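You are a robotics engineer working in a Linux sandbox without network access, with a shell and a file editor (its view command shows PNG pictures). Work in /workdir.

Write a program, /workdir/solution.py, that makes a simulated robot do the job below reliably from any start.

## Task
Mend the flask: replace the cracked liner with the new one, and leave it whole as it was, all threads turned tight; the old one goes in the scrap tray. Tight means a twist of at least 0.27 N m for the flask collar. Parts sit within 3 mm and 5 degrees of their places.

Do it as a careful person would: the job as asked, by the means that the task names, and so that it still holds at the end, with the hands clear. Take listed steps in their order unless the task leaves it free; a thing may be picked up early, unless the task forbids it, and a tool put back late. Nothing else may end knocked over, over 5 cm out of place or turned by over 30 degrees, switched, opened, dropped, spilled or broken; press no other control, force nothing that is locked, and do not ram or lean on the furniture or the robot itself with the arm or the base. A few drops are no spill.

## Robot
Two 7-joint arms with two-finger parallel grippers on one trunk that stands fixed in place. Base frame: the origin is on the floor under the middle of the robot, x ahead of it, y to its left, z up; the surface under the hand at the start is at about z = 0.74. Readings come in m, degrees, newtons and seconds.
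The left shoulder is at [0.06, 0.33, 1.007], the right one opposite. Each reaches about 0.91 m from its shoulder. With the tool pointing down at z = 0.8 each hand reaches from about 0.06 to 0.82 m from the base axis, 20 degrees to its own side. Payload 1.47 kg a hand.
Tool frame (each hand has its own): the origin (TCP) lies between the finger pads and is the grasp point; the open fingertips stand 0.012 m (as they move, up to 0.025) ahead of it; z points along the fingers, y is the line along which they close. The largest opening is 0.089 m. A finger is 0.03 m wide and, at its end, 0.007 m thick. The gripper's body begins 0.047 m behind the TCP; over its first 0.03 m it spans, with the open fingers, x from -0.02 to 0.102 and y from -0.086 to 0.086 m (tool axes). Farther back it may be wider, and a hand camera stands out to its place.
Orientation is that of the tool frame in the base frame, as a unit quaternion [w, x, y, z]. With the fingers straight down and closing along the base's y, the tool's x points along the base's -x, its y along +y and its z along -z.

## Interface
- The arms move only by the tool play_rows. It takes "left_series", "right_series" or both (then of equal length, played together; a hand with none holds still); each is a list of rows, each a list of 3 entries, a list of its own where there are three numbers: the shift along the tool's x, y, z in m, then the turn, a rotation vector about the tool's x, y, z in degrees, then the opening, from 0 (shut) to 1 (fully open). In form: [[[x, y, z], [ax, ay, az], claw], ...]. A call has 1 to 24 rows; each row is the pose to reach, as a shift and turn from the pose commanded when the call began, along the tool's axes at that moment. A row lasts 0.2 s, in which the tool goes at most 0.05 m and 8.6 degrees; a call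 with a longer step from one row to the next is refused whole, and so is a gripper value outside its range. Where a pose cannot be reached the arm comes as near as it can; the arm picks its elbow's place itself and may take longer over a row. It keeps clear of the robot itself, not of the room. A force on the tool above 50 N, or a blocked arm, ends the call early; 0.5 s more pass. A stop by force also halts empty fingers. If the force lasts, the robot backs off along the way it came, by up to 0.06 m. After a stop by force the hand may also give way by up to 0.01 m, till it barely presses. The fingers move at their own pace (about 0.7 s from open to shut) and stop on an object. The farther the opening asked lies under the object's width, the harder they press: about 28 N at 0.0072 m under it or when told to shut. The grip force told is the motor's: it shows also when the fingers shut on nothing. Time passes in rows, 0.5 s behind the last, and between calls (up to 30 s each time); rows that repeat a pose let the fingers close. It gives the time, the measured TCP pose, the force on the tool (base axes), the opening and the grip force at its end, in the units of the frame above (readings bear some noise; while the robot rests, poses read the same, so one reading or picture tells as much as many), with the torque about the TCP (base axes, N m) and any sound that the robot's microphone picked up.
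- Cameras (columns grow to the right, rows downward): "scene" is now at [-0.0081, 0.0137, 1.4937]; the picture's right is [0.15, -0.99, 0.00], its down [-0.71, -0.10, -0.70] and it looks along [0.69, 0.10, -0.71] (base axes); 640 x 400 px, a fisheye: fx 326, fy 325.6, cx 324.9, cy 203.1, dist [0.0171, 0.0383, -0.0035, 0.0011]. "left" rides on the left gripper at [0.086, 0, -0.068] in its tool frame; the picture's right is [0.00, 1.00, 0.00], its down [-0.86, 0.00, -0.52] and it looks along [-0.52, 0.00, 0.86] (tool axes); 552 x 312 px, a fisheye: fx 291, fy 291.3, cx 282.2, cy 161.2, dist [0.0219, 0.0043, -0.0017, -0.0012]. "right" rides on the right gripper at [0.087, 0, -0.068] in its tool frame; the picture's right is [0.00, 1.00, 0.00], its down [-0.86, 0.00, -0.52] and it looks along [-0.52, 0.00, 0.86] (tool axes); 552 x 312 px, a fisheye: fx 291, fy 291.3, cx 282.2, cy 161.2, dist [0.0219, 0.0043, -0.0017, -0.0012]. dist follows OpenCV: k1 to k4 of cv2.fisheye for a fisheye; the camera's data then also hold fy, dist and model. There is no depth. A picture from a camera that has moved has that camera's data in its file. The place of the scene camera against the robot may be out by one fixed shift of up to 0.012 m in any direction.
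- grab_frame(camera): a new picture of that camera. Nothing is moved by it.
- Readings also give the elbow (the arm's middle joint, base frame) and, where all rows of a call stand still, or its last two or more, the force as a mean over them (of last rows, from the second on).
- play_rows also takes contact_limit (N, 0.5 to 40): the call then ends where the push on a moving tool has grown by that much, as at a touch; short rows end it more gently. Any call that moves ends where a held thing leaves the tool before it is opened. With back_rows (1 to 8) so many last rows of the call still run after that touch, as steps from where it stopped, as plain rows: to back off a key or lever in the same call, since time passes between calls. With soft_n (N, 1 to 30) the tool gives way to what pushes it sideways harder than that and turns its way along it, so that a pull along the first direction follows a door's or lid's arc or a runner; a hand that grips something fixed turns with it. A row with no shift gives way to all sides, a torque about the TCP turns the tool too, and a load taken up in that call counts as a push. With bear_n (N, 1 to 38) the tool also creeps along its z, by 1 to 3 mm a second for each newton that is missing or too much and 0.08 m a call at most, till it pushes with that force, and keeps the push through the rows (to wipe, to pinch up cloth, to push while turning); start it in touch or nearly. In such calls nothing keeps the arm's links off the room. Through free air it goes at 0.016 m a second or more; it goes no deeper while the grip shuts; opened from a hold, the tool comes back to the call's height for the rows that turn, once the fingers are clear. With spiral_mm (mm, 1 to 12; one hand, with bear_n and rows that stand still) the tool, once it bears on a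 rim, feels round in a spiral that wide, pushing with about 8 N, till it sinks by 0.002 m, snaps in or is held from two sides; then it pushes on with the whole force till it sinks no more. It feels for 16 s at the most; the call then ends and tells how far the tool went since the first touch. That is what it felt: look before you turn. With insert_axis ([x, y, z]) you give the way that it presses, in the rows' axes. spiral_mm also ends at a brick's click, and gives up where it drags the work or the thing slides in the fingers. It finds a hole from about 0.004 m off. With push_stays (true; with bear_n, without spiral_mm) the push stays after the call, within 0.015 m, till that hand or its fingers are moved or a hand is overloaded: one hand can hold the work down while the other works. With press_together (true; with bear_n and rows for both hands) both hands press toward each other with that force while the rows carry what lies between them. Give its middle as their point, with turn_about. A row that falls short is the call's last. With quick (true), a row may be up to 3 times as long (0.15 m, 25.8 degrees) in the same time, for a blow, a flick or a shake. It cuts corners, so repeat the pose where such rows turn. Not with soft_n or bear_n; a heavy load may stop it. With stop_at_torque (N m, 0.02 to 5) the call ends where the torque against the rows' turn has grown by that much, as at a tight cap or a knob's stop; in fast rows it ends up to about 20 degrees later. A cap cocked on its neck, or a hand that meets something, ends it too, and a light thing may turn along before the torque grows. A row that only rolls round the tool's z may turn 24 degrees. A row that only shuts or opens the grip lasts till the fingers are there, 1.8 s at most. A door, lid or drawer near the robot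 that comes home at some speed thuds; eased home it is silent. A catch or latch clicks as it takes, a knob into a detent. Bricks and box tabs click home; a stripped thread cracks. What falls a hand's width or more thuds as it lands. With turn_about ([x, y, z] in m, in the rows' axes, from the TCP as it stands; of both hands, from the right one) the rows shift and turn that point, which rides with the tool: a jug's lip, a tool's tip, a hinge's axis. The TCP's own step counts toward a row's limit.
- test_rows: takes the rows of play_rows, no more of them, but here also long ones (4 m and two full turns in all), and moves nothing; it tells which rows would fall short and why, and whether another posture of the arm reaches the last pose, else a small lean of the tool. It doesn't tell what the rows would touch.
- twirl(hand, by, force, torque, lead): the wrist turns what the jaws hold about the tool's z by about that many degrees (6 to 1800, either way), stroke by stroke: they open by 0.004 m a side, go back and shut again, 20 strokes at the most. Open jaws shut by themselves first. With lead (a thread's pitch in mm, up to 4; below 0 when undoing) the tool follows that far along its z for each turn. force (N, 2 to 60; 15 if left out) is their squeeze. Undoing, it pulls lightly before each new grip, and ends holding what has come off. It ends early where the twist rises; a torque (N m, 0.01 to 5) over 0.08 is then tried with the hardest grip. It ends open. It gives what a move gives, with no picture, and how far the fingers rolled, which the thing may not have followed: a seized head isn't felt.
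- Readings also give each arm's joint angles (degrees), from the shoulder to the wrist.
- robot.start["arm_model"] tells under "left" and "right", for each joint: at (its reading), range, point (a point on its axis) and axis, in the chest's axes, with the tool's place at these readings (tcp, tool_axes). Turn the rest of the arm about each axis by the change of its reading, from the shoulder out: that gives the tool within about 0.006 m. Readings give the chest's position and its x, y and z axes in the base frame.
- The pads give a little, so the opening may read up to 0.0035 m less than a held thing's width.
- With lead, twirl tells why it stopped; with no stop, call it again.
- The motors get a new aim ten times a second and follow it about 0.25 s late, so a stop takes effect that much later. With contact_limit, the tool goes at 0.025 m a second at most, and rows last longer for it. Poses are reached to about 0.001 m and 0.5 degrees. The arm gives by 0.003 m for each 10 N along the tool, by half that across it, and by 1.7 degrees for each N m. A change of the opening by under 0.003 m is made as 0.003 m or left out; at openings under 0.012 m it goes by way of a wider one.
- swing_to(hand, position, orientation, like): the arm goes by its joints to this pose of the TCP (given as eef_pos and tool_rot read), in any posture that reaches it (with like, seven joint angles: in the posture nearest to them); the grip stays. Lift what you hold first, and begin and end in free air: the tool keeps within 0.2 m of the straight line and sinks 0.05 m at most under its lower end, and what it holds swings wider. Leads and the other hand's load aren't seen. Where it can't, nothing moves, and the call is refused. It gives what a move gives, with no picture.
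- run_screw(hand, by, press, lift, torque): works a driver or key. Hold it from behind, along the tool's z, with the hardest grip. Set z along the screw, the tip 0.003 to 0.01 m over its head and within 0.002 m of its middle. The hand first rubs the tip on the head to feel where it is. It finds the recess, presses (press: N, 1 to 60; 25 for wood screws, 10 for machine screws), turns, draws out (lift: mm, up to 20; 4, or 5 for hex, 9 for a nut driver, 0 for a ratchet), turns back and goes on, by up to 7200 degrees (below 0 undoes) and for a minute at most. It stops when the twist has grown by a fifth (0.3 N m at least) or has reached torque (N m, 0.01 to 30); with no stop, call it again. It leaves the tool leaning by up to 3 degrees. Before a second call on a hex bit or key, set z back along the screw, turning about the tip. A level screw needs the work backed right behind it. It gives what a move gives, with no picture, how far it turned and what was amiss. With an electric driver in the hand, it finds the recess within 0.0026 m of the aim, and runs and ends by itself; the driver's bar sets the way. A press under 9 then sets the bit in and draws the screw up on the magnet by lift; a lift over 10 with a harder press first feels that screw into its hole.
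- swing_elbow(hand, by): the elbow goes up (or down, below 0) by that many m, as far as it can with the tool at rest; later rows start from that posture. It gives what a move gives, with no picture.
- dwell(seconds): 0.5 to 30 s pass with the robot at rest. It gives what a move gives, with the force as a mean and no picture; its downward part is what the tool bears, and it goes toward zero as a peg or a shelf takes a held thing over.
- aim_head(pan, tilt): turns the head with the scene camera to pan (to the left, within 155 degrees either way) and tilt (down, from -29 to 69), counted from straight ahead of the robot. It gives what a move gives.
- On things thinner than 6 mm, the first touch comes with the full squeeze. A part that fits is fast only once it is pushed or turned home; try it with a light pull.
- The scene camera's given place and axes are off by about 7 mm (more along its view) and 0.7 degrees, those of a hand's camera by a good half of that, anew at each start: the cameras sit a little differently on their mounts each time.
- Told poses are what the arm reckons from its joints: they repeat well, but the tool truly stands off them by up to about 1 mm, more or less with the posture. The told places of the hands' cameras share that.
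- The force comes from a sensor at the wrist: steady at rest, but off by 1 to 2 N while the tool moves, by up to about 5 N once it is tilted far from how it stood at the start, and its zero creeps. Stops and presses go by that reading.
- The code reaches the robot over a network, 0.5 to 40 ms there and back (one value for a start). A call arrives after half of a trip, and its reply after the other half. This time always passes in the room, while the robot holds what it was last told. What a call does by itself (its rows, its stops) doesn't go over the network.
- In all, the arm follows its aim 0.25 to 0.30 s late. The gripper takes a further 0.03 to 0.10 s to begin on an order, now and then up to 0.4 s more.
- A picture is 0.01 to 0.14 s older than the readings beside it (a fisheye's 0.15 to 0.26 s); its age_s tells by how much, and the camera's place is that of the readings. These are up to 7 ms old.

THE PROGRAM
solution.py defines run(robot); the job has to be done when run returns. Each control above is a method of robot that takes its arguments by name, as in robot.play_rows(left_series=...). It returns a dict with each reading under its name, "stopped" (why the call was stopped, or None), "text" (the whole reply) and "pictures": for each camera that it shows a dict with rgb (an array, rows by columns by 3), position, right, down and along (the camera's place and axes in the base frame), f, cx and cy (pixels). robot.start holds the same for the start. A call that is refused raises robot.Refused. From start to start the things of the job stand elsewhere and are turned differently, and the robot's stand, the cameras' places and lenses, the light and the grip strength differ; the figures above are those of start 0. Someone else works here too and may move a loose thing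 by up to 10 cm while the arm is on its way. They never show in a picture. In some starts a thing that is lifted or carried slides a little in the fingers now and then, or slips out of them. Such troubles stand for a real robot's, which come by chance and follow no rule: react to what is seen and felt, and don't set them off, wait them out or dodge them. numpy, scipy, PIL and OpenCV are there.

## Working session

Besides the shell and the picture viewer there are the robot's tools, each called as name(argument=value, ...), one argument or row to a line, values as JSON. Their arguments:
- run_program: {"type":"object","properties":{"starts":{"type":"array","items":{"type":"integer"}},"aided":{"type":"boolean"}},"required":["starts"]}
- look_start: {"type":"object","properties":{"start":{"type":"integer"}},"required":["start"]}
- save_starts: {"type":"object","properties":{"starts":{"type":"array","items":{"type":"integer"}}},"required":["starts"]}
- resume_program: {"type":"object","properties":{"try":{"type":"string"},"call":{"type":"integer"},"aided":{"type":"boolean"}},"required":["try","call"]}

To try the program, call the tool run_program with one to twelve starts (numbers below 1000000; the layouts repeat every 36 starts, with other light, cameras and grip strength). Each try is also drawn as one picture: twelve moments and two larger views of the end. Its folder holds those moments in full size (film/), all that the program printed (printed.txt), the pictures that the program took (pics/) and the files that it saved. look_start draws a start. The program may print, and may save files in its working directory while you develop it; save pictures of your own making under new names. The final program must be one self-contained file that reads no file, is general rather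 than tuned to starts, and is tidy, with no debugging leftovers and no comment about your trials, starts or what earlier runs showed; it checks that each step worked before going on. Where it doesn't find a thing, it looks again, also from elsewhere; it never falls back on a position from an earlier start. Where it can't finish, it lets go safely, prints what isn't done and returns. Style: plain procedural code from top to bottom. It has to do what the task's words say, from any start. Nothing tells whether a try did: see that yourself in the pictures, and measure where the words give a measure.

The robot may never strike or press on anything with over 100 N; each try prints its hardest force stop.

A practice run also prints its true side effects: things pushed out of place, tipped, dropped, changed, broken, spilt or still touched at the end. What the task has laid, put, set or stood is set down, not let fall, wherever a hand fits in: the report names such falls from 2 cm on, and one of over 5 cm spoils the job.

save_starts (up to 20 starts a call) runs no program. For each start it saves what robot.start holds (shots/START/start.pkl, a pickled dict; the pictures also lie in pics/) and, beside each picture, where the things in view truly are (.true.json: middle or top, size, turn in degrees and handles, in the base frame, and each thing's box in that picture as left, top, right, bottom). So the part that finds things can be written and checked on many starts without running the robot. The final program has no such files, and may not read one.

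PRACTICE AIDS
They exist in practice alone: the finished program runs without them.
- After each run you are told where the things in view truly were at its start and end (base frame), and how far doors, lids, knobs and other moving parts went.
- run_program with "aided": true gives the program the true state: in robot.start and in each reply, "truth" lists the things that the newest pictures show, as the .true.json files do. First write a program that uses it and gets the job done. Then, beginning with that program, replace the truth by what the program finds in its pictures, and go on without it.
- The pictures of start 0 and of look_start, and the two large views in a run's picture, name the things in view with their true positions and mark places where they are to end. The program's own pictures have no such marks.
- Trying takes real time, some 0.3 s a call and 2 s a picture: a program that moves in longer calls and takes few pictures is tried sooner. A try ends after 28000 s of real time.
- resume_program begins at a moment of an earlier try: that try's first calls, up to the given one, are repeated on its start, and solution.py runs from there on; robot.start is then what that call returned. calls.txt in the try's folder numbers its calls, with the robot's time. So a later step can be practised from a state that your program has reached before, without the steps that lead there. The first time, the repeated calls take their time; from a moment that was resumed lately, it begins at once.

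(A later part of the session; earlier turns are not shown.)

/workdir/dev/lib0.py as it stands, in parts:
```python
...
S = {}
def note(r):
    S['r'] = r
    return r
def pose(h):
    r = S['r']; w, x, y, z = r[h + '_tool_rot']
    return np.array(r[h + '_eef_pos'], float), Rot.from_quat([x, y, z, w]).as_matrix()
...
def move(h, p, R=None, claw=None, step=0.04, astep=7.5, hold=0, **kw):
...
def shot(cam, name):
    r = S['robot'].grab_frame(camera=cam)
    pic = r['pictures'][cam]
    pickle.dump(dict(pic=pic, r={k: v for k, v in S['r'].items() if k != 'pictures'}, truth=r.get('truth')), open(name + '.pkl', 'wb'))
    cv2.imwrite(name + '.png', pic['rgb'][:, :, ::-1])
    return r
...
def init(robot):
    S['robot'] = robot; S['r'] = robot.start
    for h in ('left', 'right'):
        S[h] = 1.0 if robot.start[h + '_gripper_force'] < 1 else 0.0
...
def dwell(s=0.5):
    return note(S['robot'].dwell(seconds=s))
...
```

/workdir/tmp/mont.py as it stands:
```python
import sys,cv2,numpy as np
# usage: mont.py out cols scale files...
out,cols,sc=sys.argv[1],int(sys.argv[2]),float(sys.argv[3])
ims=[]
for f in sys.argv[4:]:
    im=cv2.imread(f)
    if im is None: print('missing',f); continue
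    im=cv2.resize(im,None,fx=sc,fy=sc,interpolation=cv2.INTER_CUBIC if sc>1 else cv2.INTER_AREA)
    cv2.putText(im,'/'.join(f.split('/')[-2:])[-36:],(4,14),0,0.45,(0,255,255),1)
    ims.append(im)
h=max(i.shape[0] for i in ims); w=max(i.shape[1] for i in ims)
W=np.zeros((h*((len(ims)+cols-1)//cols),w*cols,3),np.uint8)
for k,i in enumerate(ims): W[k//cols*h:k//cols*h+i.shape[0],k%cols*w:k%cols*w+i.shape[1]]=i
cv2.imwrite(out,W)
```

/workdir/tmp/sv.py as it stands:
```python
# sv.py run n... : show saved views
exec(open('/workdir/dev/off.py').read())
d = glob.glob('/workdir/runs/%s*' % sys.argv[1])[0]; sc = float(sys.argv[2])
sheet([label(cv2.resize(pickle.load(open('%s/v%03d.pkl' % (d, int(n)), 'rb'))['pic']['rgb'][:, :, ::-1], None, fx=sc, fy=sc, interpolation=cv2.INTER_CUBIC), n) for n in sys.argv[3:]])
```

```bash
cd /workdir; for s in 2 3 4 6; do grep "search v10" runs/029_start$s/log.txt | head -2| cut -c1-200; done; tail -n 22 runs/029_start6/log.txt | cut -c1-260; python3 tmp/sv.py 029_start2 1.2 10; cp tmp/m.png tmp/a.png;  python3 tmp/mont.py tmp/m.png 3 1 tmp/a.png runs/029_start6/film/10* runs/029_start6/film/11*
```

```text
   67 #41    search v10 cup 1 0.02 [0.4367 0.0804 0.74  ] score 0.22 err [1.7 0.4 0. ] tilt 0
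   65 #41    search v10 cup 1 0.02 [0.3955 0.0963 0.74  ] score 0.14 err [0.5 1.3 0. ] tilt 0
   66 #41    search v10 cup 1 0.02 [0.3873 0.1197 0.74  ] score 0.22 err [ 0.3 -1.3  0. ] tilt 0
   67 #41    search v10 cup 1 0.02 [0.4211 0.0801 0.74  ] score 0.37 err [1.1 2.1 0. ] tilt 0
  144 #88 == stand stopper [0.612 0.104 0.566]
  150 #93    held v18 stopper kept 0.81 [-0.1 -0.9 -0.  -0. ] slid 0.87 [-1.2 -0.7 -1.6 -1.7]  err [ 0.5 -1.   0.1] tilt 0
  151 #95    play_rows ['move', 'shift_by', 'stand'] ['stopped in row 11 (left hand): TOUCH'] L [0.6127, 0.1046, 0.7862] w 0.0394 R [0.4202, 0.0785, 0.8197]
  156 #97    q [  25.   31.   -4.   94.    3.   54. -102.]
  156 #97 == take_off collar
  162 #103    see_top v19 ['collar'] shift [0.1 0.3 0. ] err [-0.4 -0.4  0. ] tilt 0
  168 #106    close_on True 0.049 28.3 [ 30.  -4.   5. 126.   0.  58. -97.] [0.4, -0.3, -0.4]
  168 #107    twirl ['unscrew', 'take_off', 'run'] ['fingers rolled: -791.0', 'strokes: 6'] L [0.4211, 0.0783, 0.95] w 0.0728 R [0.4201, 0.0786, 0.8197]
  230 #108    twirl ['unscrew', 'take_off', 'run'] ['fingers rolled: -360.0', 'strokes: 3', 'stopped: it has come off its thread and is still held'] L [0.4206, 0.0795, 0.9586] w 0.049 R [0.4202, 0.0786, 0.8197]
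  262 #108    q [ 13.  -6.  22. 125.   2.  60. 152.]
  266 #110 == stand collar [0.372 0.384 0.618]
  273 #115    held v20 collar kept 0.53 [ 0.1  0.9 -0.  -0. ] slid 0.73 [-0.7  0.9 -2.9 -0. ] SLID err [ 0.9  0.6 -1. ] tilt 1
  275 #117    play_rows ['move', 'shift_by', 'stand'] ['stopped in row 11 (left hand): TOUCH'] L [0.3712, 0.3823, 0.822] w 0.049 R [0.4203, 0.0785, 0.8197]
  280 #119    q [ -6. -24.  -3. 155.  -2.  48. 142.]
  280 #119 == take_off seal
  293 #126    close_on True 0.0449 22.5 [ 36.  -3.  -1. 127.  -0.  55. -96.] [-0.3, 0.1, -0.1]
  294 #127    load -0.12
  296 #129    load 2.4
  300 #132    load 2.33
  303 #135    load 2.37
  306 #138    load 0.46
  308 #140    play_rows ['move', 'shift_by', 'take_off'] ['stopped in row 4 (left hand): the held thing left the tool; the commanded pose is now the measured one'] L [0.4201, 0.0789, 0.9666] w 0.0377 R [0.4202, 0.0786, 0.8197]
```

View /workdir/tmp/m.png

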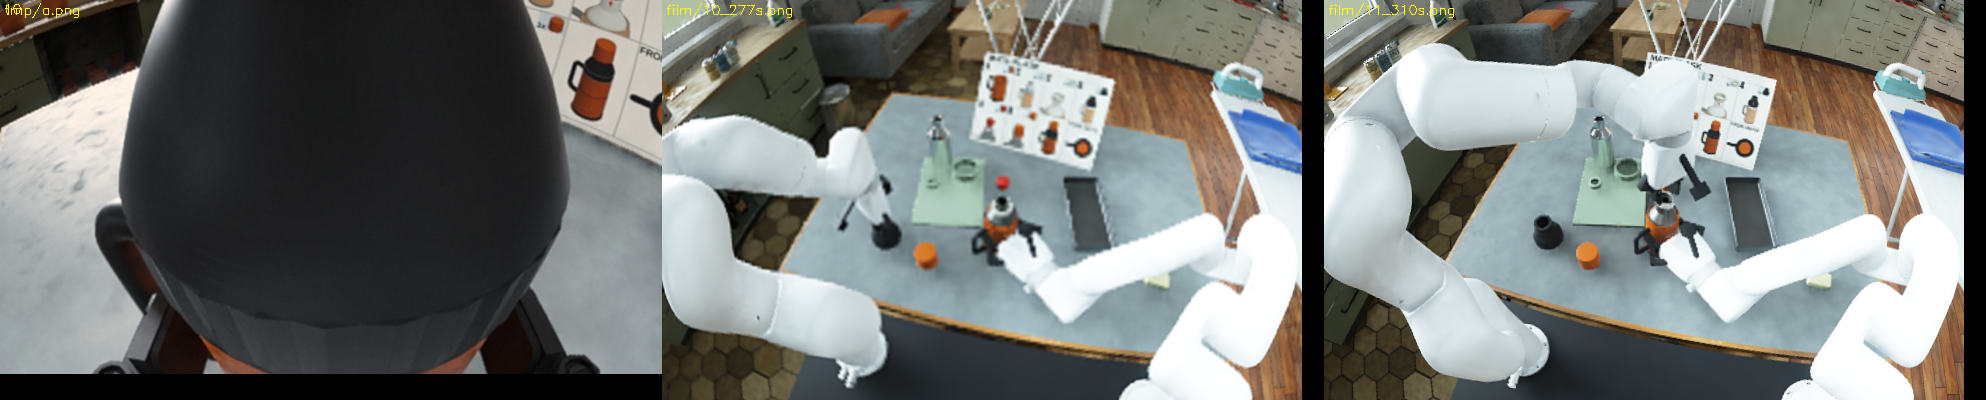

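```bash
cd /workdir; cat > dev/e21.py <<'E'
def fz():
    r = note(S['robot'].dwell(seconds=0.5)); return r['left_mean force'][2]
def tr():
    t = {x['name']: x for x in S['robot'].grab_frame(camera='scene')['truth'] + S['robot'].grab_frame(camera='left')['truth'] if 'foot_top_z' in x}
    s = t['neck seal']; return s, t.get('cracked liner')
def run(robot):
    init(robot)
    p, R0 = pose('left'); p = np.array([0.437, 0.080, 0.9225])
    for ask, roll in ((0, 0), (0, -9), (0.030, 0), (0.0415, -9), (0.039, -9), (0.035, 0)):
        R = R0 @ Rot.from_rotvec([0, 0, roll], degrees=True).as_matrix()
        T = lambda v: R @ Rot.from_rotvec(v, degrees=True).as_matrix()
        move('left', p, R, claw=0.055 / 0.0889)
        move('left', p, R, claw=ask / 0.0889, hold=1); f0 = fz()
        q = p + [0, 0, 0.004]; move('left', q, R, step=0.002)
        for v in ([3, 0, 0], [-3, 0, 0], [0, 3, 0], [0, 0, 20]):
            if fz() > f0 - 1: break
            move('left', q + 0.02 * (R - T(v))[:, 2], T(v)); move('left', q, R)
        out = []
        for dz in (0.014, 0.020, 0.024, 0.027, 0.030, 0.033, 0.036, 0.042):
            r = move('left', p + [0, 0, dz], R, step=0.002); out.append('%.0f:%.1f/%.0f' % (dz * 1000, r['left_gripper_width'] * 1000, r['left_gripper_force']))
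        s, L = tr(); shot('left', 'a%d_%d' % (ask * 1e4, -roll))
        print(ask, roll, ' '.join(out), s['centre'], s['yaw'], s['tilt'], s['foot_top_z'])
        if s['foot_top_z'][0] < 0.93: break
        for w in (0.034, 0.038, 0.0425):
            if w > ask + 0.003: r = move('left', p + [0, 0, 0.036], R, claw=w / 0.0889, hold=1)
        s, L = tr(); print('   widened', r['left_gripper_width'], s['centre'], s['yaw'], s['tilt'], s['foot_top_z'], L['centre'])
        d = np.array(L['centre']) - s['centre']; d[2] = 0
        move('left', p + d + [0, 0, 0.034], R); move('left', p + d, R, step=0.002, contact_limit=3)
        move('left', pose('left')[0], R, claw=0.055 / 0.0889, hold=1)
        s, L = tr(); print('   back', s['centre'], s['tilt'], s['foot_top_z'])
        if s['foot_top_z'][1] > 0.914: break
E
cat dev/lib0.py dev/e21.py > solution.py
```

```text
(no output)
```

resume_program(
  try="024_start2",
  call=130,
  aided=true,
)

```text
start 2: the program ran to its end; ended at 358 s after 66 calls; force stops 0; side effects: wj shell is still touched; picture: runs/030_start2/film.png
truly, at the start (base frame, m): flask shell middle [0.654, 0.138, 0.808], turned -61.0 degrees; new liner middle [0.608, 0.406, 0.838], turned 52.0 degrees; flask cup middle [0.664, 0.118, 0.939], turned -61.0 degrees; flask collar middle [0.664, 0.118, 0.898], turned -61.0 degrees; scrap tray top [0.667, -0.138, 0.744], turned -75.0 degrees; soap bar middle [0.44, -0.26, 0.751], turned -97.0 degrees
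truly, at the end (base frame, m): flask shell middle [0.423, 0.097, 0.808], turned -52.0 degrees; new liner middle [0.608, 0.406, 0.838], turned 52.0 degrees; neck seal middle [0.436, 0.081, 0.92], turned -52.0 degrees; stopper middle [0.565, 0.221, 0.759], turned 29.0 degrees; flask cup middle [0.347, 0.247, 0.763], turned 175.0 degrees; flask collar middle [0.395, 0.352, 0.776], turned 179.0 degrees; cracked liner middle [0.436, 0.08, 0.837], turned -56.0 degrees; scrap tray top [0.667, -0.138, 0.744], turned -75.0 degrees; scrap tray middle [0.667, -0.138, 0.755], turned -75.0 degrees; soap bar middle [0.44, -0.26, 0.751], turned -97.0 degrees; flask board middle [0.606, 0.41, 0.754], turned -88.0 degrees
0 0 14:44.5/28 20:44.5/28 24:39.0/26 27:37.8/24 30:21.1/27 33:21.1/27 36:21.1/27 42:21.1/27 [0.438, 0.081, 0.942] -60.0 1 [0.935, 0.948]
   widened 0.0422 [0.436, 0.08, 0.904] -61.0 2 [0.897, 0.911] [0.437, 0.081, 0.837]
STOP stopped in row 15 (left hand): the force on the tool changed by as much as was asked; the commanded pose now lies on the row's line, as far along as the tool got
   back [0.436, 0.08, 0.904] 2 [0.897, 0.911]
0 -9 14:44.5/27 20:44.5/28 24:38.4/28 27:37.8/28 30:21.8/28 33:21.8/28 36:21.8/28 42:21.8/28 [0.437, 0.08, 0.947] -60.0 12 [0.936, 0.959]
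   widened 0.0422 [0.436, 0.081, 0.92] -54.0 20 [0.907, 0.934] [0.436, 0.08, 0.837]
STOP stopped in row 5 (left hand): the force on the tool changed by as much as was asked; the commanded pose now lies on the row's line, as far along as the tool got
   back [0.436, 0.081, 0.92] 18 [0.905, 0.935]
```

```bash
cd /workdir; cp runs/030_start2/a0_0.png tmp/a00.png; cat > dev/e21.py <<'E'
def fz():
    r = note(S['robot'].dwell(seconds=0.5)); return r['left_mean force'][2]
def tr(name=None):
    S['robot'].dwell(seconds=0.5)
    g = shot('left', name) if name else S['robot'].grab_frame(camera='left')
    t = {x['name']: x for x in g['truth'] if 'foot_top_z' in x}
    return t.get('neck seal', {}), t.get('cracked liner')
def sh(s): return '%s y%s t%s %s' % (s.get('centre'), s.get('yaw'), s.get('tilt'), s.get('foot_top_z'))
W = lambda: '%.1f/%.1f' % (S['r']['left_gripper_width'] * 1000, S['r']['left_gripper_force'])
def run(robot):
    init(robot)
    p, R = pose('left'); p = np.array([0.437, 0.080, 0.9225]); Z = np.array([0, 0, 1.0])
    T = lambda v: R @ Rot.from_rotvec(v, degrees=True).as_matrix()
    P = np.array([0.57, 0.05, 0])
    for k, (ask, ex, ey) in enumerate(((0.040, 0, 0), (0.038, 0, 0), (0.040, 0.002, 0), (0.040, 0, 0.002), (0.040, -0.003, 0))):
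        move('left', p, R, claw=0.055 / 0.0889)
        move('left', p, R, claw=0, hold=1); f0 = fz()
        q = p + [0, 0, 0.004]; move('left', q, R, step=0.002)
        for v in ([3, 0, 0], [-3, 0, 0], [0, 3, 0], [0, 0, 20]):
            if fz() > f0 - 1: break
            move('left', q + 0.02 * (R - T(v))[:, 2], T(v)); move('left', q, R)
        move('left', p + Z * 0.045, R, step=0.003); s, L = tr(); print(k, 'off', W(), sh(s))
        move('left', P + Z * 0.9675, R); move('left', P + Z * 0.79, R); move('left', P + Z * 0.76, R, step=0.002, contact_limit=2)
        move('left', pose('left')[0] + Z * 0.001, R, claw=0.06 / 0.0889, hold=1); move('left', P + Z * 0.80, R); s, L = tr('p%d' % k); print('  parked', sh(s))
        c = np.array(s['centre']) * [1, 1, 0]
        move('left', c + Z * 0.80, R); move('left', c + Z * 0.7655, R, step=0.01); move('left', c + Z * 0.7655, R, claw=ask / 0.0889, hold=1); a = W()
        move('left', c + Z * 0.9625, R); move('left', p + Z * 0.04, R); s, L = tr('h%d' % k); print('  carried', a, W(), sh(s), L['centre'])
        d = np.array(L['centre']) - s['centre']; d[2] = 0; d = d + ex * R[:, 0] + ey * R[:, 1]
        move('left', p + d + Z * 0.036, R); move('left', p + d, R, step=0.002, contact_limit=3); s, L = tr('d%d' % k); print('  down', S['r']['left_eef_pos'][2], W(), sh(s))
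        move('left', pose('left')[0], R, claw=0.055 / 0.0889, hold=1)
        s, L = tr(); print('  released', sh(s))
        if s['foot_top_z'][1] > 0.914: break
        p[:2] = s['centre'][:2]
E
cat dev/lib0.py dev/e21.py > solution.py
```

```text
(no output)
```

resume_program(
  try="024_start2",
  call=130,
  aided=true,
)

```text
start 2: the program ran to its end; ended at 1350 s after 999 calls; force stops 3, the hardest at 64 N; side effects: none; picture: runs/031_start2/film.png
truly, at the start (base frame, m): flask shell middle [0.654, 0.138, 0.808], turned -61.0 degrees; new liner middle [0.608, 0.406, 0.838], turned 52.0 degrees; flask cup middle [0.664, 0.118, 0.939], turned -61.0 degrees; flask collar middle [0.664, 0.118, 0.898], turned -61.0 degrees; scrap tray top [0.667, -0.138, 0.744], turned -75.0 degrees; soap bar middle [0.44, -0.26, 0.751], turned -97.0 degrees
truly, at the end (base frame, m): flask shell middle [0.498, 0.125, 0.771], turned -49.0 degrees; new liner middle [0.608, 0.406, 0.838], turned 52.0 degrees; neck seal middle [0.743, -0.047, 0.746], turned -102.0 degrees; stopper middle [0.565, 0.221, 0.759], turned 29.0 degrees; flask cup middle [0.347, 0.247, 0.763], turned 175.0 degrees; flask collar middle [0.395, 0.352, 0.776], turned 179.0 degrees; cracked liner middle [0.535, 0.129, 0.779], turned -49.0 degrees; scrap tray top [0.671, -0.147, 0.744], turned -78.0 degrees; scrap tray middle [0.671, -0.147, 0.755], turned -78.0 degrees; soap bar middle [0.44, -0.26, 0.751], turned -97.0 degrees; flask board middle [0.606, 0.41, 0.754], turned -88.0 degrees; mate flask leaflet middle [0.935, 0.141, 0.873], turned -85.0 degrees
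87]
STOP stopped in row 16 (left hand): the force on the tool changed by as much as was asked; the commanded pose now lies on the row's line, as far along as the tool got
  parked [0.71, -0.046, 0.76] y-144.0 t48 [0.734, 0.787]
  carried 39.7/0.1 39.7/0.0 [0.716, -0.049, 0.76] y-141.0 t49 [0.733, 0.787] [0.446, 0.09, 0.843]
STOP stopped in row 18 (left hand): the force on the tool changed by as much as was asked; the commanded pose now lies on the row's line, as far along as the tool got
  down 0.9269 40.0/0.9 [0.716, -0.049, 0.76] y-141.0 t49 [0.733, 0.787]
  released [0.716, -0.049, 0.76] y-141.0 t49 [0.733, 0.787]
STOP stopped in row 5 (left hand): the force on the tool passed its limit at 62 N (the readings are from after the stop); the commanded pose is now the measured one
STOP stopped in row 4 (left hand): the force on the tool passed its limit at 64 N (the readings are from after the stop); the commanded pose is now the measured one
STOP stopped in row 20 (left hand): the held thing left the tool; the commanded pose is now the measured one
3 off 0.0/22.5 [0.716, -0.049, 0.76] y-141.0 t49 [0.733, 0.787]
STOP stopped in row 5 (left hand): the force on the tool passed its limit at 63 N (the readings are from after the stop); the commanded pose is now the measured one
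STOP stopped in row 2 (left hand): the force on the tool changed by as much as was asked; the commanded pose now lies on the row's line, as far along as the tool got
  parked [0.716, -0.049, 0.76] y-141.0 t49 [0.733, 0.787]
STOP stopped in row 3 (left hand): the held thing left the tool; the commanded pose is now the measured one
  carried 39.7/0.2 39.7/0.0 [0.743, -0.047, 0.746] y-102.0 t0 [0.74, 0.752] [0.566, 0.077, 0.779]
  down 0.9225 39.7/0.1 [0.743, -0.047, 0.746] y-102.0 t0 [0.74, 0.752]
  released [0.743, -0.047, 0.746] y-102.0 t0 [0.74, 0.752]
STOP stopped in row 3 (right hand): the held thing left the tool; the commanded pose is now the measured one
4 off 0.0/22.9 [0.743, -0.047, 0.746] y-102.0 t0 [0.74, 0.752]
STOP stopped in row 3 (left hand): the force on the tool changed by as much as was asked (hand on the other arm); the commanded pose now lies on the row's line, as far along as the tool got
  parked [0.743, -0.047, 0.746] y-102.0 t0 [0.74, 0.752]
  carried 40.0/0.1 40.0/0.1 [0.743, -0.047, 0.746] y-102.0 t0 [0.74, 0.752] [0.535, 0.129, 0.779]
  down 0.9223 40.0/0.0 [0.743, -0.047, 0.746] y-102.0 t0 [0.74, 0.752]
  released [0.743, -0.047, 0.746] y-102.0 t0 [0.74, 0.752]
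```

```bash
cd /workdir; grep -v "^STOP.*changed by as much" runs/031_start2/printed.txt | cut -c1-170 | head -32; grep -c . runs/031_start2/calls.txt; awk 'NR>130{print $2}' runs/031_start2/calls.txt | sed -n '1~60p' | tr '\n' ' '; ls runs/031_start2/*.png
```

```text
STOP stopped in row 14 (left hand): the held thing left the tool; the commanded pose is now the measured one
0 off 0.0/22.8 [0.569, 0.106, 0.751] y-172.0 t14 [0.739, 0.763]
  parked [0.572, 0.106, 0.746] y-171.0 t0 [0.74, 0.752]
  carried 40.0/0.8 39.7/0.0 [0.643, 0.075, 0.746] y-62.0 t0 [0.74, 0.752] [0.436, 0.079, 0.837]
  down 0.9233 39.7/0.0 [0.643, 0.075, 0.746] y-62.0 t0 [0.74, 0.752]
  released [0.643, 0.075, 0.746] y-62.0 t0 [0.74, 0.752]
STOP stopped in row 11 (right hand): the held thing left the tool; the commanded pose is now the measured one
1 off 0.0/21.5 [0.643, 0.075, 0.746] y-62.0 t0 [0.74, 0.752]
  parked [0.643, 0.075, 0.746] y-62.0 t0 [0.74, 0.752]
  carried 38.7/1.1 38.1/0.0 [0.71, -0.046, 0.76] y-144.0 t48 [0.734, 0.787] [0.446, 0.09, 0.843]
  down 0.922 38.1/0.0 [0.71, -0.046, 0.76] y-144.0 t48 [0.734, 0.787]
  released [0.71, -0.046, 0.76] y-144.0 t48 [0.734, 0.787]
2 off 0.0/21.5 [0.71, -0.046, 0.76] y-144.0 t48 [0.734, 0.787]
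  parked [0.71, -0.046, 0.76] y-144.0 t48 [0.734, 0.787]
  carried 39.7/0.1 39.7/0.0 [0.716, -0.049, 0.76] y-141.0 t49 [0.733, 0.787] [0.446, 0.09, 0.843]
  down 0.9269 40.0/0.9 [0.716, -0.049, 0.76] y-141.0 t49 [0.733, 0.787]
  released [0.716, -0.049, 0.76] y-141.0 t49 [0.733, 0.787]
STOP stopped in row 5 (left hand): the force on the tool passed its limit at 62 N (the readings are from after the stop); the commanded pose is now the measured one
STOP stopped in row 4 (left hand): the force on the tool passed its limit at 64 N (the readings are from after the stop); the commanded pose is now the measured one
STOP stopped in row 20 (left hand): the held thing left the tool; the commanded pose is now the measured one
3 off 0.0/22.5 [0.716, -0.049, 0.76] y-141.0 t49 [0.733, 0.787]
STOP stopped in row 5 (left hand): the force on the tool passed its limit at 63 N (the readings are from after the stop); the commanded pose is now the measured one
  parked [0.716, -0.049, 0.76] y-141.0 t49 [0.733, 0.787]
STOP stopped in row 3 (left hand): the held thing left the tool; the commanded pose is now the measured one
  carried 39.7/0.2 39.7/0.0 [0.743, -0.047, 0.746] y-102.0 t0 [0.74, 0.752] [0.566, 0.077, 0.779]
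  down 0.9225 39.7/0.1 [0.743, -0.047, 0.746] y-102.0 t0 [0.74, 0.752]
  released [0.743, -0.047, 0.746] y-102.0 t0 [0.74, 0.752]
STOP stopped in row 3 (right hand): the held thing left the tool; the commanded pose is now the measured one
4 off 0.0/22.9 [0.743, -0.047, 0.746] y-102.0 t0 [0.74, 0.752]
  parked [0.743, -0.047, 0.746] y-102.0 t0 [0.74, 0.752]
  carried 40.0/0.1 40.0/0.1 [0.743, -0.047, 0.746] y-102.0 t0 [0.74, 0.752] [0.535, 0.129, 0.779]
  down 0.9223 40.0/0.0 [0.743, -0.047, 0.746] y-102.0 t0 [0.74, 0.752]
1129
298.8 373.0 446.4 513.5 575.9 639.4 700.4 762.8 823.7 883.6 945.5 1007.3 1069.3 1130.9 1191.6 1252.6 1312.2 runs/031_start2/d0.png
runs/031_start2/d1.png
runs/031_start2/d2.png
runs/031_start2/d3.png
runs/031_start2/d4.png
runs/031_start2/film.png
runs/031_start2/h0.png
runs/031_start2/h1.png
runs/031_start2/h2.png
runs/031_start2/h3.png
runs/031_start2/h4.png
runs/031_start2/p0.png
runs/031_start2/p1.png
runs/031_start2/p2.png
runs/031_start2/p3.png
runs/031_start2/p4.png
```

```bash
cd /workdir
python3 - <<'E'
import cv2, numpy as np
fs=['runs/030_start2/a0_0.png','runs/030_start2/a0_9.png','runs/031_start2/p0.png','runs/016_start0/a370.png','runs/016_start0/a420.png','runs/016_start0/l3.png']
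ims=[]
for f in fs:
    im=cv2.imread(f)
    if im is None: print('no',f); continue
    c=cv2.resize(im[110:312,170:390],None,fx=2.6,fy=2.6,interpolation=cv2.INTER_CUBIC); cv2.putText(c,f[5:],(4,16),0,0.55,(0,255,255),1); ims.append(c)
while len(ims)%3: ims.append(0*ims[0])
cv2.imwrite('tmp/m.png',np.vstack([np.hstack(ims[i:i+3]) for i in range(0,len(ims),3)]))
E
```

```text
(no output)
```

View /workdir/tmp/m.png

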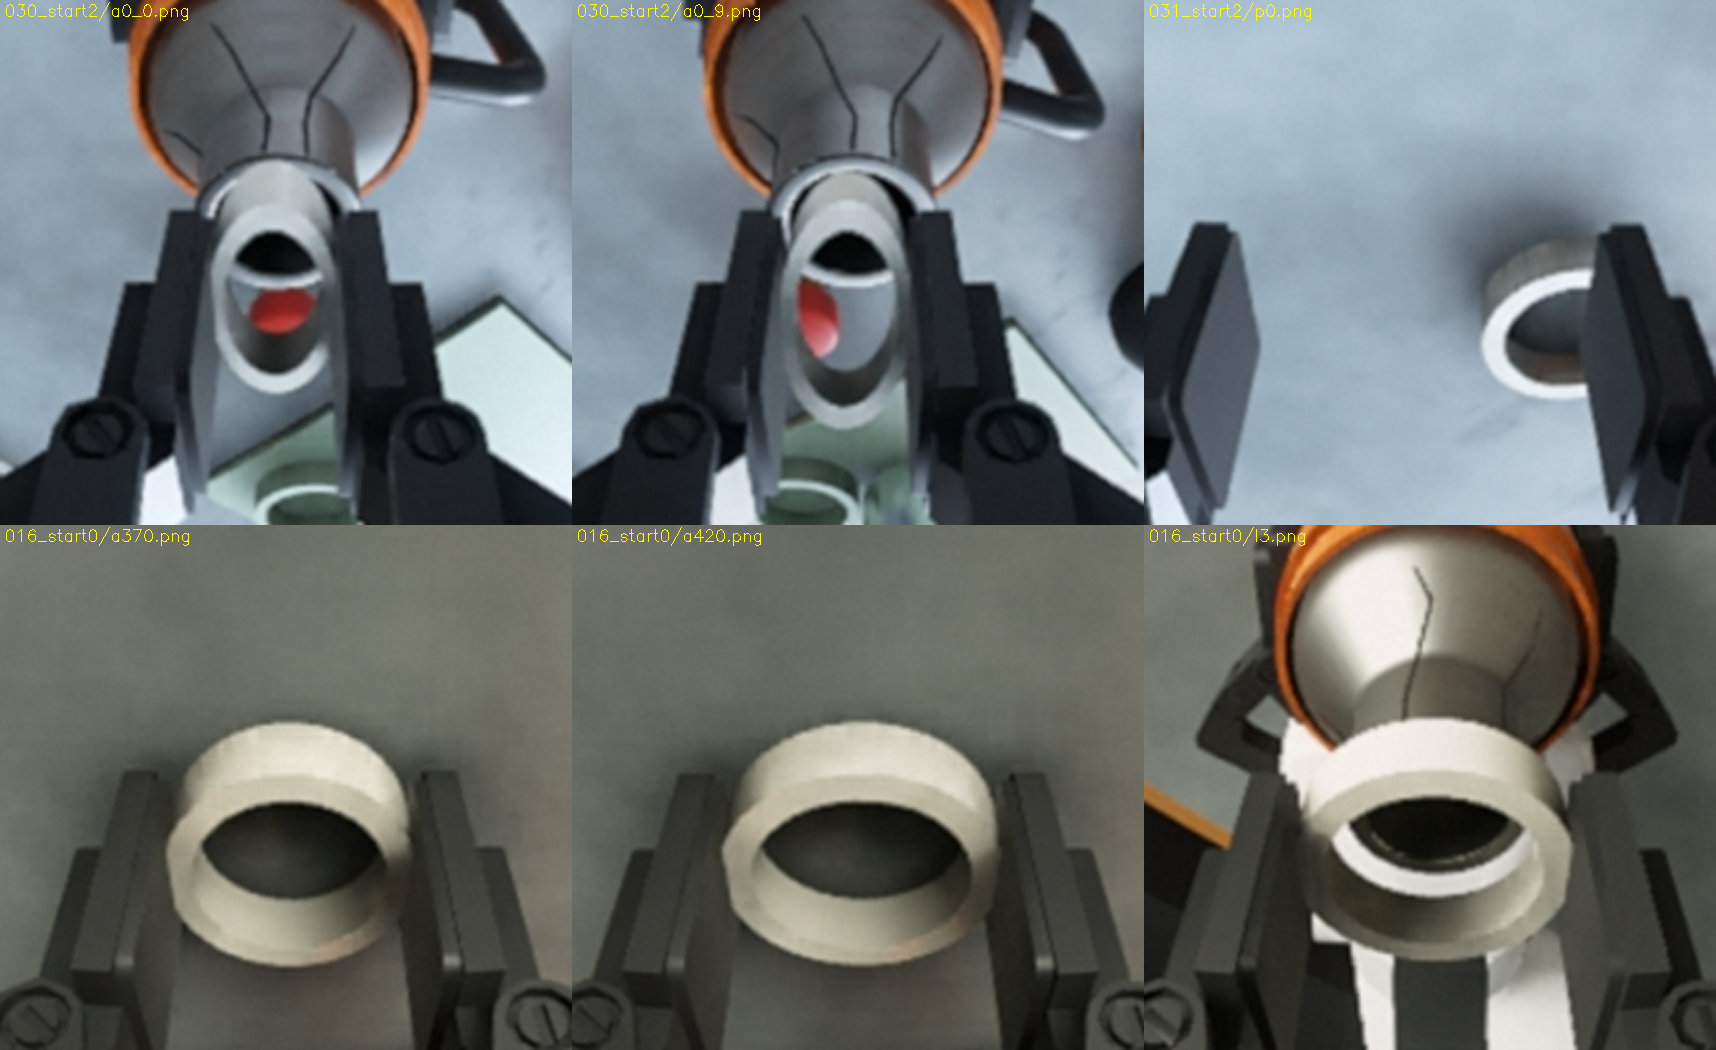

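```bash
cd /workdir; cat > dev/e22.py <<'E'
def fz():
    r = note(S['robot'].dwell(seconds=0.5)); return r['left_mean force'][2]
def tr():
    note(S['robot'].dwell(seconds=0.5))
    t = {x['name']: x for x in S['robot'].grab_frame(camera='left')['truth'] if 'foot_top_z' in x}
    return t.get('neck seal', {})
def sh(s): return '%s y%s t%s %s' % (s.get('centre'), s.get('yaw'), s.get('tilt'), s.get('foot_top_z'))
W = lambda: '%.1f/%.1f' % (S['r']['left_gripper_width'] * 1000, S['r']['left_gripper_force'])
def gr(w): note(S['robot'].play_rows(left_series=[[[0, 0, 0], [0, 0, 0], w / 0.0889]])); S['left'] = w / 0.0889
def run(robot):
    init(robot)
    p, R = pose('left'); p = np.array([0.437, 0.080, 0.920]); Z = np.array([0, 0, 1.0])
    R = R @ Rot.from_rotvec([0, 0, -8.5], degrees=True).as_matrix()
    T = lambda v: R @ Rot.from_rotvec(v, degrees=True).as_matrix()
    move('left', p, R, claw=0.055 / 0.0889)
    gr(0); f0 = fz(); print('firm', W())
    q = p + [0, 0, 0.004]; move('left', q, R, step=0.002)
    for v in ([3, 0, 0], [-3, 0, 0], [0, 3, 0], [0, 0, 20]):
        if fz() > f0 - 1: break
        move('left', q + 0.02 * (R - T(v))[:, 2], T(v)); move('left', q, R)
    move('left', p + Z * 0.001, R)
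    for ask in (0.0422, 0.0418, 0.0414, 0.041, 0.040, 0.0425, 0.039):
        gr(0.05); move('left', p, R); gr(ask); f0 = fz(); out = [W()]
        for dz in (0.006, 0.020, 0.026, 0.032, 0.038):
            move('left', p + Z * dz, R, step=0.002); out.append(W() + ('(%.1f)' % (fz() - f0) if dz < 0.01 else ''))
        s = tr(); print(ask, ' '.join(out), sh(s))
        if s['foot_top_z'][0] > 0.927:
            move('left', p + Z * 0.001, R, step=0.002, contact_limit=3); a = W(); gr(0.05); s = tr(); print('   back', S['r']['left_eef_pos'][2], a, sh(s))
        if s['foot_top_z'][1] > 0.914 or s['foot_top_z'][1] < 0.9: break
E
cat dev/lib0.py dev/e22.py > solution.py
```

```text
(no output)
```

resume_program(
  try="024_start2",
  call=130,
  aided=true,
)

```text
start 2: the program ran to its end; ended at 439 s after 117 calls; force stops 0; side effects: wj shell is still touched; picture: runs/032_start2/film.png
truly, at the start (base frame, m): flask shell middle [0.654, 0.138, 0.808], turned -61.0 degrees; new liner middle [0.608, 0.406, 0.838], turned 52.0 degrees; flask cup middle [0.664, 0.118, 0.939], turned -61.0 degrees; flask collar middle [0.664, 0.118, 0.898], turned -61.0 degrees; scrap tray top [0.667, -0.138, 0.744], turned -75.0 degrees; soap bar middle [0.44, -0.26, 0.751], turned -97.0 degrees
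truly, at the end (base frame, m): flask shell middle [0.423, 0.097, 0.808], turned -52.0 degrees; new liner middle [0.608, 0.406, 0.838], turned 52.0 degrees; neck seal middle [0.437, 0.08, 0.905], turned -52.0 degrees; stopper middle [0.565, 0.221, 0.759], turned 29.0 degrees; flask cup middle [0.347, 0.247, 0.763], turned 175.0 degrees; flask collar middle [0.395, 0.352, 0.776], turned 179.0 degrees; cracked liner middle [0.437, 0.079, 0.837], turned -52.0 degrees; scrap tray top [0.667, -0.138, 0.744], turned -75.0 degrees; scrap tray middle [0.667, -0.138, 0.755], turned -75.0 degrees; soap bar middle [0.44, -0.26, 0.751], turned -97.0 degrees; flask board middle [0.606, 0.41, 0.754], turned -88.0 degrees
firm 42.9/27.8
0.0422 42.9/1.8 42.9/1.8(0.2) 42.9/2.0 42.9/2.1 42.9/1.6 42.9/1.7 [0.437, 0.08, 0.941] y-52.0 t1 [0.935, 0.948]
   back 0.9205 42.9/1.7 [0.437, 0.079, 0.904] y-52.0 t2 [0.897, 0.911]
0.0418 42.9/2.7 42.9/2.6(0.3) 42.9/2.3 42.2/2.2 42.2/1.2 42.2/1.4 [0.436, 0.08, 0.904] y-52.0 t4 [0.896, 0.912]
0.0414 43.2/7.7 43.2/7.7(-2.0) 43.2/7.9 43.2/7.5 43.2/7.6 43.2/8.1 [0.436, 0.081, 0.941] y-52.0 t4 [0.933, 0.949]
STOP stopped in row 19 (left hand): the force on the tool changed by as much as was asked; the commanded pose now lies on the row's line, as far along as the tool got
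   back 0.9217 43.2/7.3 [0.437, 0.08, 0.904] y-52.0 t4 [0.896, 0.912]
0.041 43.2/5.3 43.2/5.0(-2.0) 43.2/5.3 43.2/5.2 43.2/5.2 43.2/5.5 [0.437, 0.081, 0.942] y-52.0 t4 [0.934, 0.951]
   back 0.9205 43.2/5.7 [0.437, 0.08, 0.904] y-52.0 t4 [0.896, 0.912]
0.04 43.2/10.4 43.2/10.5(-2.2) 43.2/10.8 43.2/10.3 43.2/10.5 43.2/10.6 [0.437, 0.08, 0.941] y-52.0 t4 [0.933, 0.949]
   back 0.9211 43.2/10.7 [0.437, 0.081, 0.904] y-51.0 t5 [0.896, 0.913]
0.0425 43.5/1.6 43.2/1.8(-2.3) 43.2/1.5 43.2/1.4 43.2/1.3 43.2/1.4 [0.436, 0.08, 0.942] y-52.0 t4 [0.934, 0.95]
   back 0.9215 43.2/1.7 [0.436, 0.081, 0.904] y-52.0 t4 [0.896, 0.913]
0.039 43.2/12.9 43.2/13.3(-2.2) 43.2/13.5 43.2/13.7 43.2/13.5 43.2/13.2 [0.437, 0.08, 0.942] y-52.0 t4 [0.934, 0.95]
   back 0.9203 43.2/13.5 [0.437, 0.08, 0.905] y-52.0 t5 [0.896, 0.913]
```

```bash
cd /workdir
cat > dev/e23.py <<'E'
def fz():
    r = note(S['robot'].dwell(seconds=0.5)); return r['left_mean force'][2]
def tr(name=None):
    note(S['robot'].dwell(seconds=0.5))
    g = shot('left', name) if name else S['robot'].grab_frame(camera='left')
    t = {x['name']: x for x in g['truth'] if 'foot_top_z' in x}
    S['L'] = t.get('cracked liner', S.get('L'))
    return t.get('neck seal', {})
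def sh(s): return '%s y%s t%s %s' % (s.get('centre'), s.get('yaw'), s.get('tilt'), s.get('foot_top_z'))
W = lambda: '%.1f/%.1f' % (S['r']['left_gripper_width'] * 1000, S['r']['left_gripper_force'])
def gr(*ws): note(S['robot'].play_rows(left_series=[[[0, 0, 0], [0, 0, 0], w / 0.0889] for w in ws])); S['left'] = ws[-1] / 0.0889
def pinch(ask):
    out = []
    for _ in range(10):
        gr(0.050, ask, ask); f = S['r']['left_gripper_force']; out.append('%.1f>' % (ask * 1000) + W())
        if 0.8 <= f <= 1.7 and S['r']['left_gripper_width'] > 0.0425: break
        ask += -0.0004 if f < 0.8 and S['r']['left_gripper_width'] > 0.0425 else 0.0003
    print('  pinch', ' '.join(out)); return ask
def run(robot):
    init(robot)
    p, R = pose('left'); p = np.array([0.437, 0.080, 0.921]); Z = np.array([0, 0, 1.0])
    T = lambda v: R @ Rot.from_rotvec(v, degrees=True).as_matrix()
    move('left', p, R, claw=0.055 / 0.0889)
    gr(0); f0 = fz(); print('firm', W()); w0 = S['r']['left_gripper_width']
    q = p + [0, 0, 0.004]; move('left', q, R, step=0.002)
    for v in ([3, 0, 0], [-3, 0, 0], [0, 3, 0], [0, 0, 20]):
        if fz() > f0 - 1: break
        move('left', q + 0.02 * (R - T(v))[:, 2], T(v)); move('left', q, R)
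    move('left', p + Z * 0.001, R); gr(0.05); move('left', p, R)
    ask = pinch(w0 - 0.0005); f0 = fz(); move('left', p + Z * 0.005, R, step=0.002); df = fz() - f0; print('load', df)
    if df < -1: return
    move('left', p + Z * 0.045, R, step=0.004); s = tr('off'); print('off', W(), sh(s))
    if s['foot_top_z'][0] < 0.93: return
    P = np.array([0.57, 0.05, 0])
    move('left', P + Z * 0.966, R, step=0.03); move('left', P + Z * 0.785, R, step=0.03); s = tr(); print('carried', W(), sh(s))
    move('left', P + Z * 0.765, R, step=0.003, contact_limit=2); gr(0.056)
    for a in (0.0003, -0.0004, -0.001, -0.002, -0.004):
        s = tr(); c = np.array(s['centre']) * [1, 1, 0]
        if np.linalg.norm((c - P)[:2]) > 0.04 or s['tilt'] > 10: return
        move('left', c + Z * 0.7655, R); gr(ask + a, ask + a); out = [W()]
        move('left', c + Z * 0.775, R); out.append(W())
        rows = [[[x, 0, 0], [0, 0, 0], S['left']] for x in (0.02, -0.02, 0.02, -0.02, 0.02, -0.02, 0, 0)]
        note(robot.play_rows(left_series=rows)); out.append(W()); note(robot.dwell(seconds=2)); out.append(W())
        print('table %.1f' % ((ask + a) * 1000), out, sh(tr())); move('left', pose('left')[0] * [1, 1, 0] + Z * 0.7665, R, step=0.003, contact_limit=2); gr(0.06)
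    s = tr(); c = np.array(s['centre']) * [1, 1, 0]
    if np.linalg.norm((c - P)[:2]) > 0.04 or s['tilt'] > 10: return
    move('left', c + Z * 0.7655, R); pinch(ask)
    move('left', c + Z * 0.965, R, step=0.03); move('left', p + Z * 0.044, R, step=0.03)
    for k, (ex, ey) in enumerate(((0, 0), (0.001, 0), (0, 0.001), (-0.002, 0), (0, -0.002), (0.003, 0))):
        s = tr('h%d' % k); print('above', W(), sh(s), S['L']['centre'])
        if s['foot_top_z'][0] < 0.927: return
        g = pose('left')[0]; d = np.array(S['L']['centre']) - s['centre']; d[2] = 0.9285 - s['foot_top_z'][0]; g = g + d + ex * R[:, 0] + ey * R[:, 1]
        move('left', g, R, step=0.004); move('left', g - Z * 0.012, R, step=0.0015, contact_limit=3); s = tr('d%d' % k); print('  down', ex, ey, W(), S['r']['left_mean force'], sh(s))
        move('left', g + Z * 0.008, R, step=0.003)
E
cat dev/lib0.py dev/e23.py > solution.py
```

```text
(no output)
```

resume_program(
  try="024_start2",
  call=130,
  aided=true,
)

```text
start 2: the program ran to its end; ended at 432 s after 119 calls; force stops 0; side effects: wj shell is still touched; picture: runs/033_start2/film.png
truly, at the start (base frame, m): flask shell middle [0.654, 0.138, 0.808], turned -61.0 degrees; new liner middle [0.608, 0.406, 0.838], turned 52.0 degrees; flask cup middle [0.664, 0.118, 0.939], turned -61.0 degrees; flask collar middle [0.664, 0.118, 0.898], turned -61.0 degrees; scrap tray top [0.667, -0.138, 0.744], turned -75.0 degrees; soap bar middle [0.44, -0.26, 0.751], turned -97.0 degrees
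truly, at the end (base frame, m): flask shell middle [0.423, 0.097, 0.808], turned -52.0 degrees; new liner middle [0.608, 0.406, 0.838], turned 52.0 degrees; neck seal middle [0.437, 0.08, 0.904], turned -55.0 degrees; stopper middle [0.565, 0.221, 0.759], turned 29.0 degrees; flask cup middle [0.347, 0.247, 0.763], turned 175.0 degrees; flask collar middle [0.395, 0.352, 0.776], turned 179.0 degrees; cracked liner middle [0.436, 0.079, 0.837], turned -53.0 degrees; scrap tray top [0.667, -0.138, 0.744], turned -75.0 degrees; scrap tray middle [0.667, -0.138, 0.755], turned -75.0 degrees; soap bar middle [0.44, -0.26, 0.751], turned -97.0 degrees; flask board middle [0.606, 0.41, 0.754], turned -88.0 degrees
firm 44.5/28.1
  pinch 44.0>44.5/0.6 43.6>44.5/2.5 43.9>44.5/0.3 43.5>44.5/2.1 43.8>44.5/0.7 43.4>44.5/2.9 43.7>44.5/0.2 43.3>44.5/2.3 43.6>44.5/2.2 43.9>44.5/0.8
load -0.03
off 44.5/0.1 [0.436, 0.08, 0.942] y-53.0 t0 [0.936, 0.948]
carried 44.5/0.7 [0.569, 0.05, 0.76] y-52.0 t0 [0.754, 0.766]
table 44.2 ['44.2/0.1', '44.2/0.1', '44.2/0.0', '44.2/0.1'] [0.568, 0.05, 0.746] y-56.0 t0 [0.74, 0.752]
STOP stopped in row 3 (left hand): the force on the tool changed by as much as was asked; the commanded pose now lies on the row's line, as far along as the tool got
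table 43.5 ['43.5/1.6', '43.5/0.9', '43.5/0.9', '43.5/1.1'] [0.568, 0.05, 0.755] y-57.0 t0 [0.749, 0.761]
table 42.9 ['43.2/0.9', '43.2/1.4', '43.2/1.7', '43.2/1.1'] [0.569, 0.05, 0.752] y-57.0 t0 [0.746, 0.758]
table 41.9 ['42.2/0.9', '42.2/1.1', '42.2/1.3', '41.9/0.1'] [0.57, 0.051, 0.746] y-60.0 t0 [0.74, 0.752]
STOP stopped in row 2 (left hand): the force on the tool changed by as much as was asked; the commanded pose now lies on the row's line, as far along as the tool got
table 39.9 ['40.6/2.5', '40.6/2.2', '40.0/0.1', '40.0/0.0'] [0.562, 0.043, 0.746] y-57.0 t0 [0.74, 0.752]
STOP stopped in row 2 (left hand): the force on the tool changed by as much as was asked; the commanded pose now lies on the row's line, as far along as the tool got
  pinch 43.9>44.2/0.0 43.5>44.2/0.0 43.1>43.5/1.3
above 43.5/1.5 [0.436, 0.08, 0.945] y-58.0 t0 [0.939, 0.951] [0.436, 0.079, 0.837]
  down 0 0 43.5/0.5 [0.22, -0.74, -0.09] [0.437, 0.079, 0.923] y-58.0 t0 [0.917, 0.929]
above 43.5/0.7 [0.437, 0.079, 0.942] y-57.0 t0 [0.936, 0.948] [0.436, 0.079, 0.837]
  down 0.001 0 43.2/1.4 [0.17, -0.4, -0.53] [0.436, 0.078, 0.918] y-58.0 t1 [0.911, 0.924]
above 43.2/0.9 [0.436, 0.078, 0.938] y-58.0 t2 [0.932, 0.945] [0.436, 0.079, 0.837]
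  down 0 0.001 42.9/0.1 [0.17, -0.68, -0.07] [0.437, 0.08, 0.904] y-55.0 t3 [0.896, 0.911]
above 42.9/0.1 [0.437, 0.08, 0.904] y-55.0 t3 [0.896, 0.911] [0.436, 0.079, 0.837]
```

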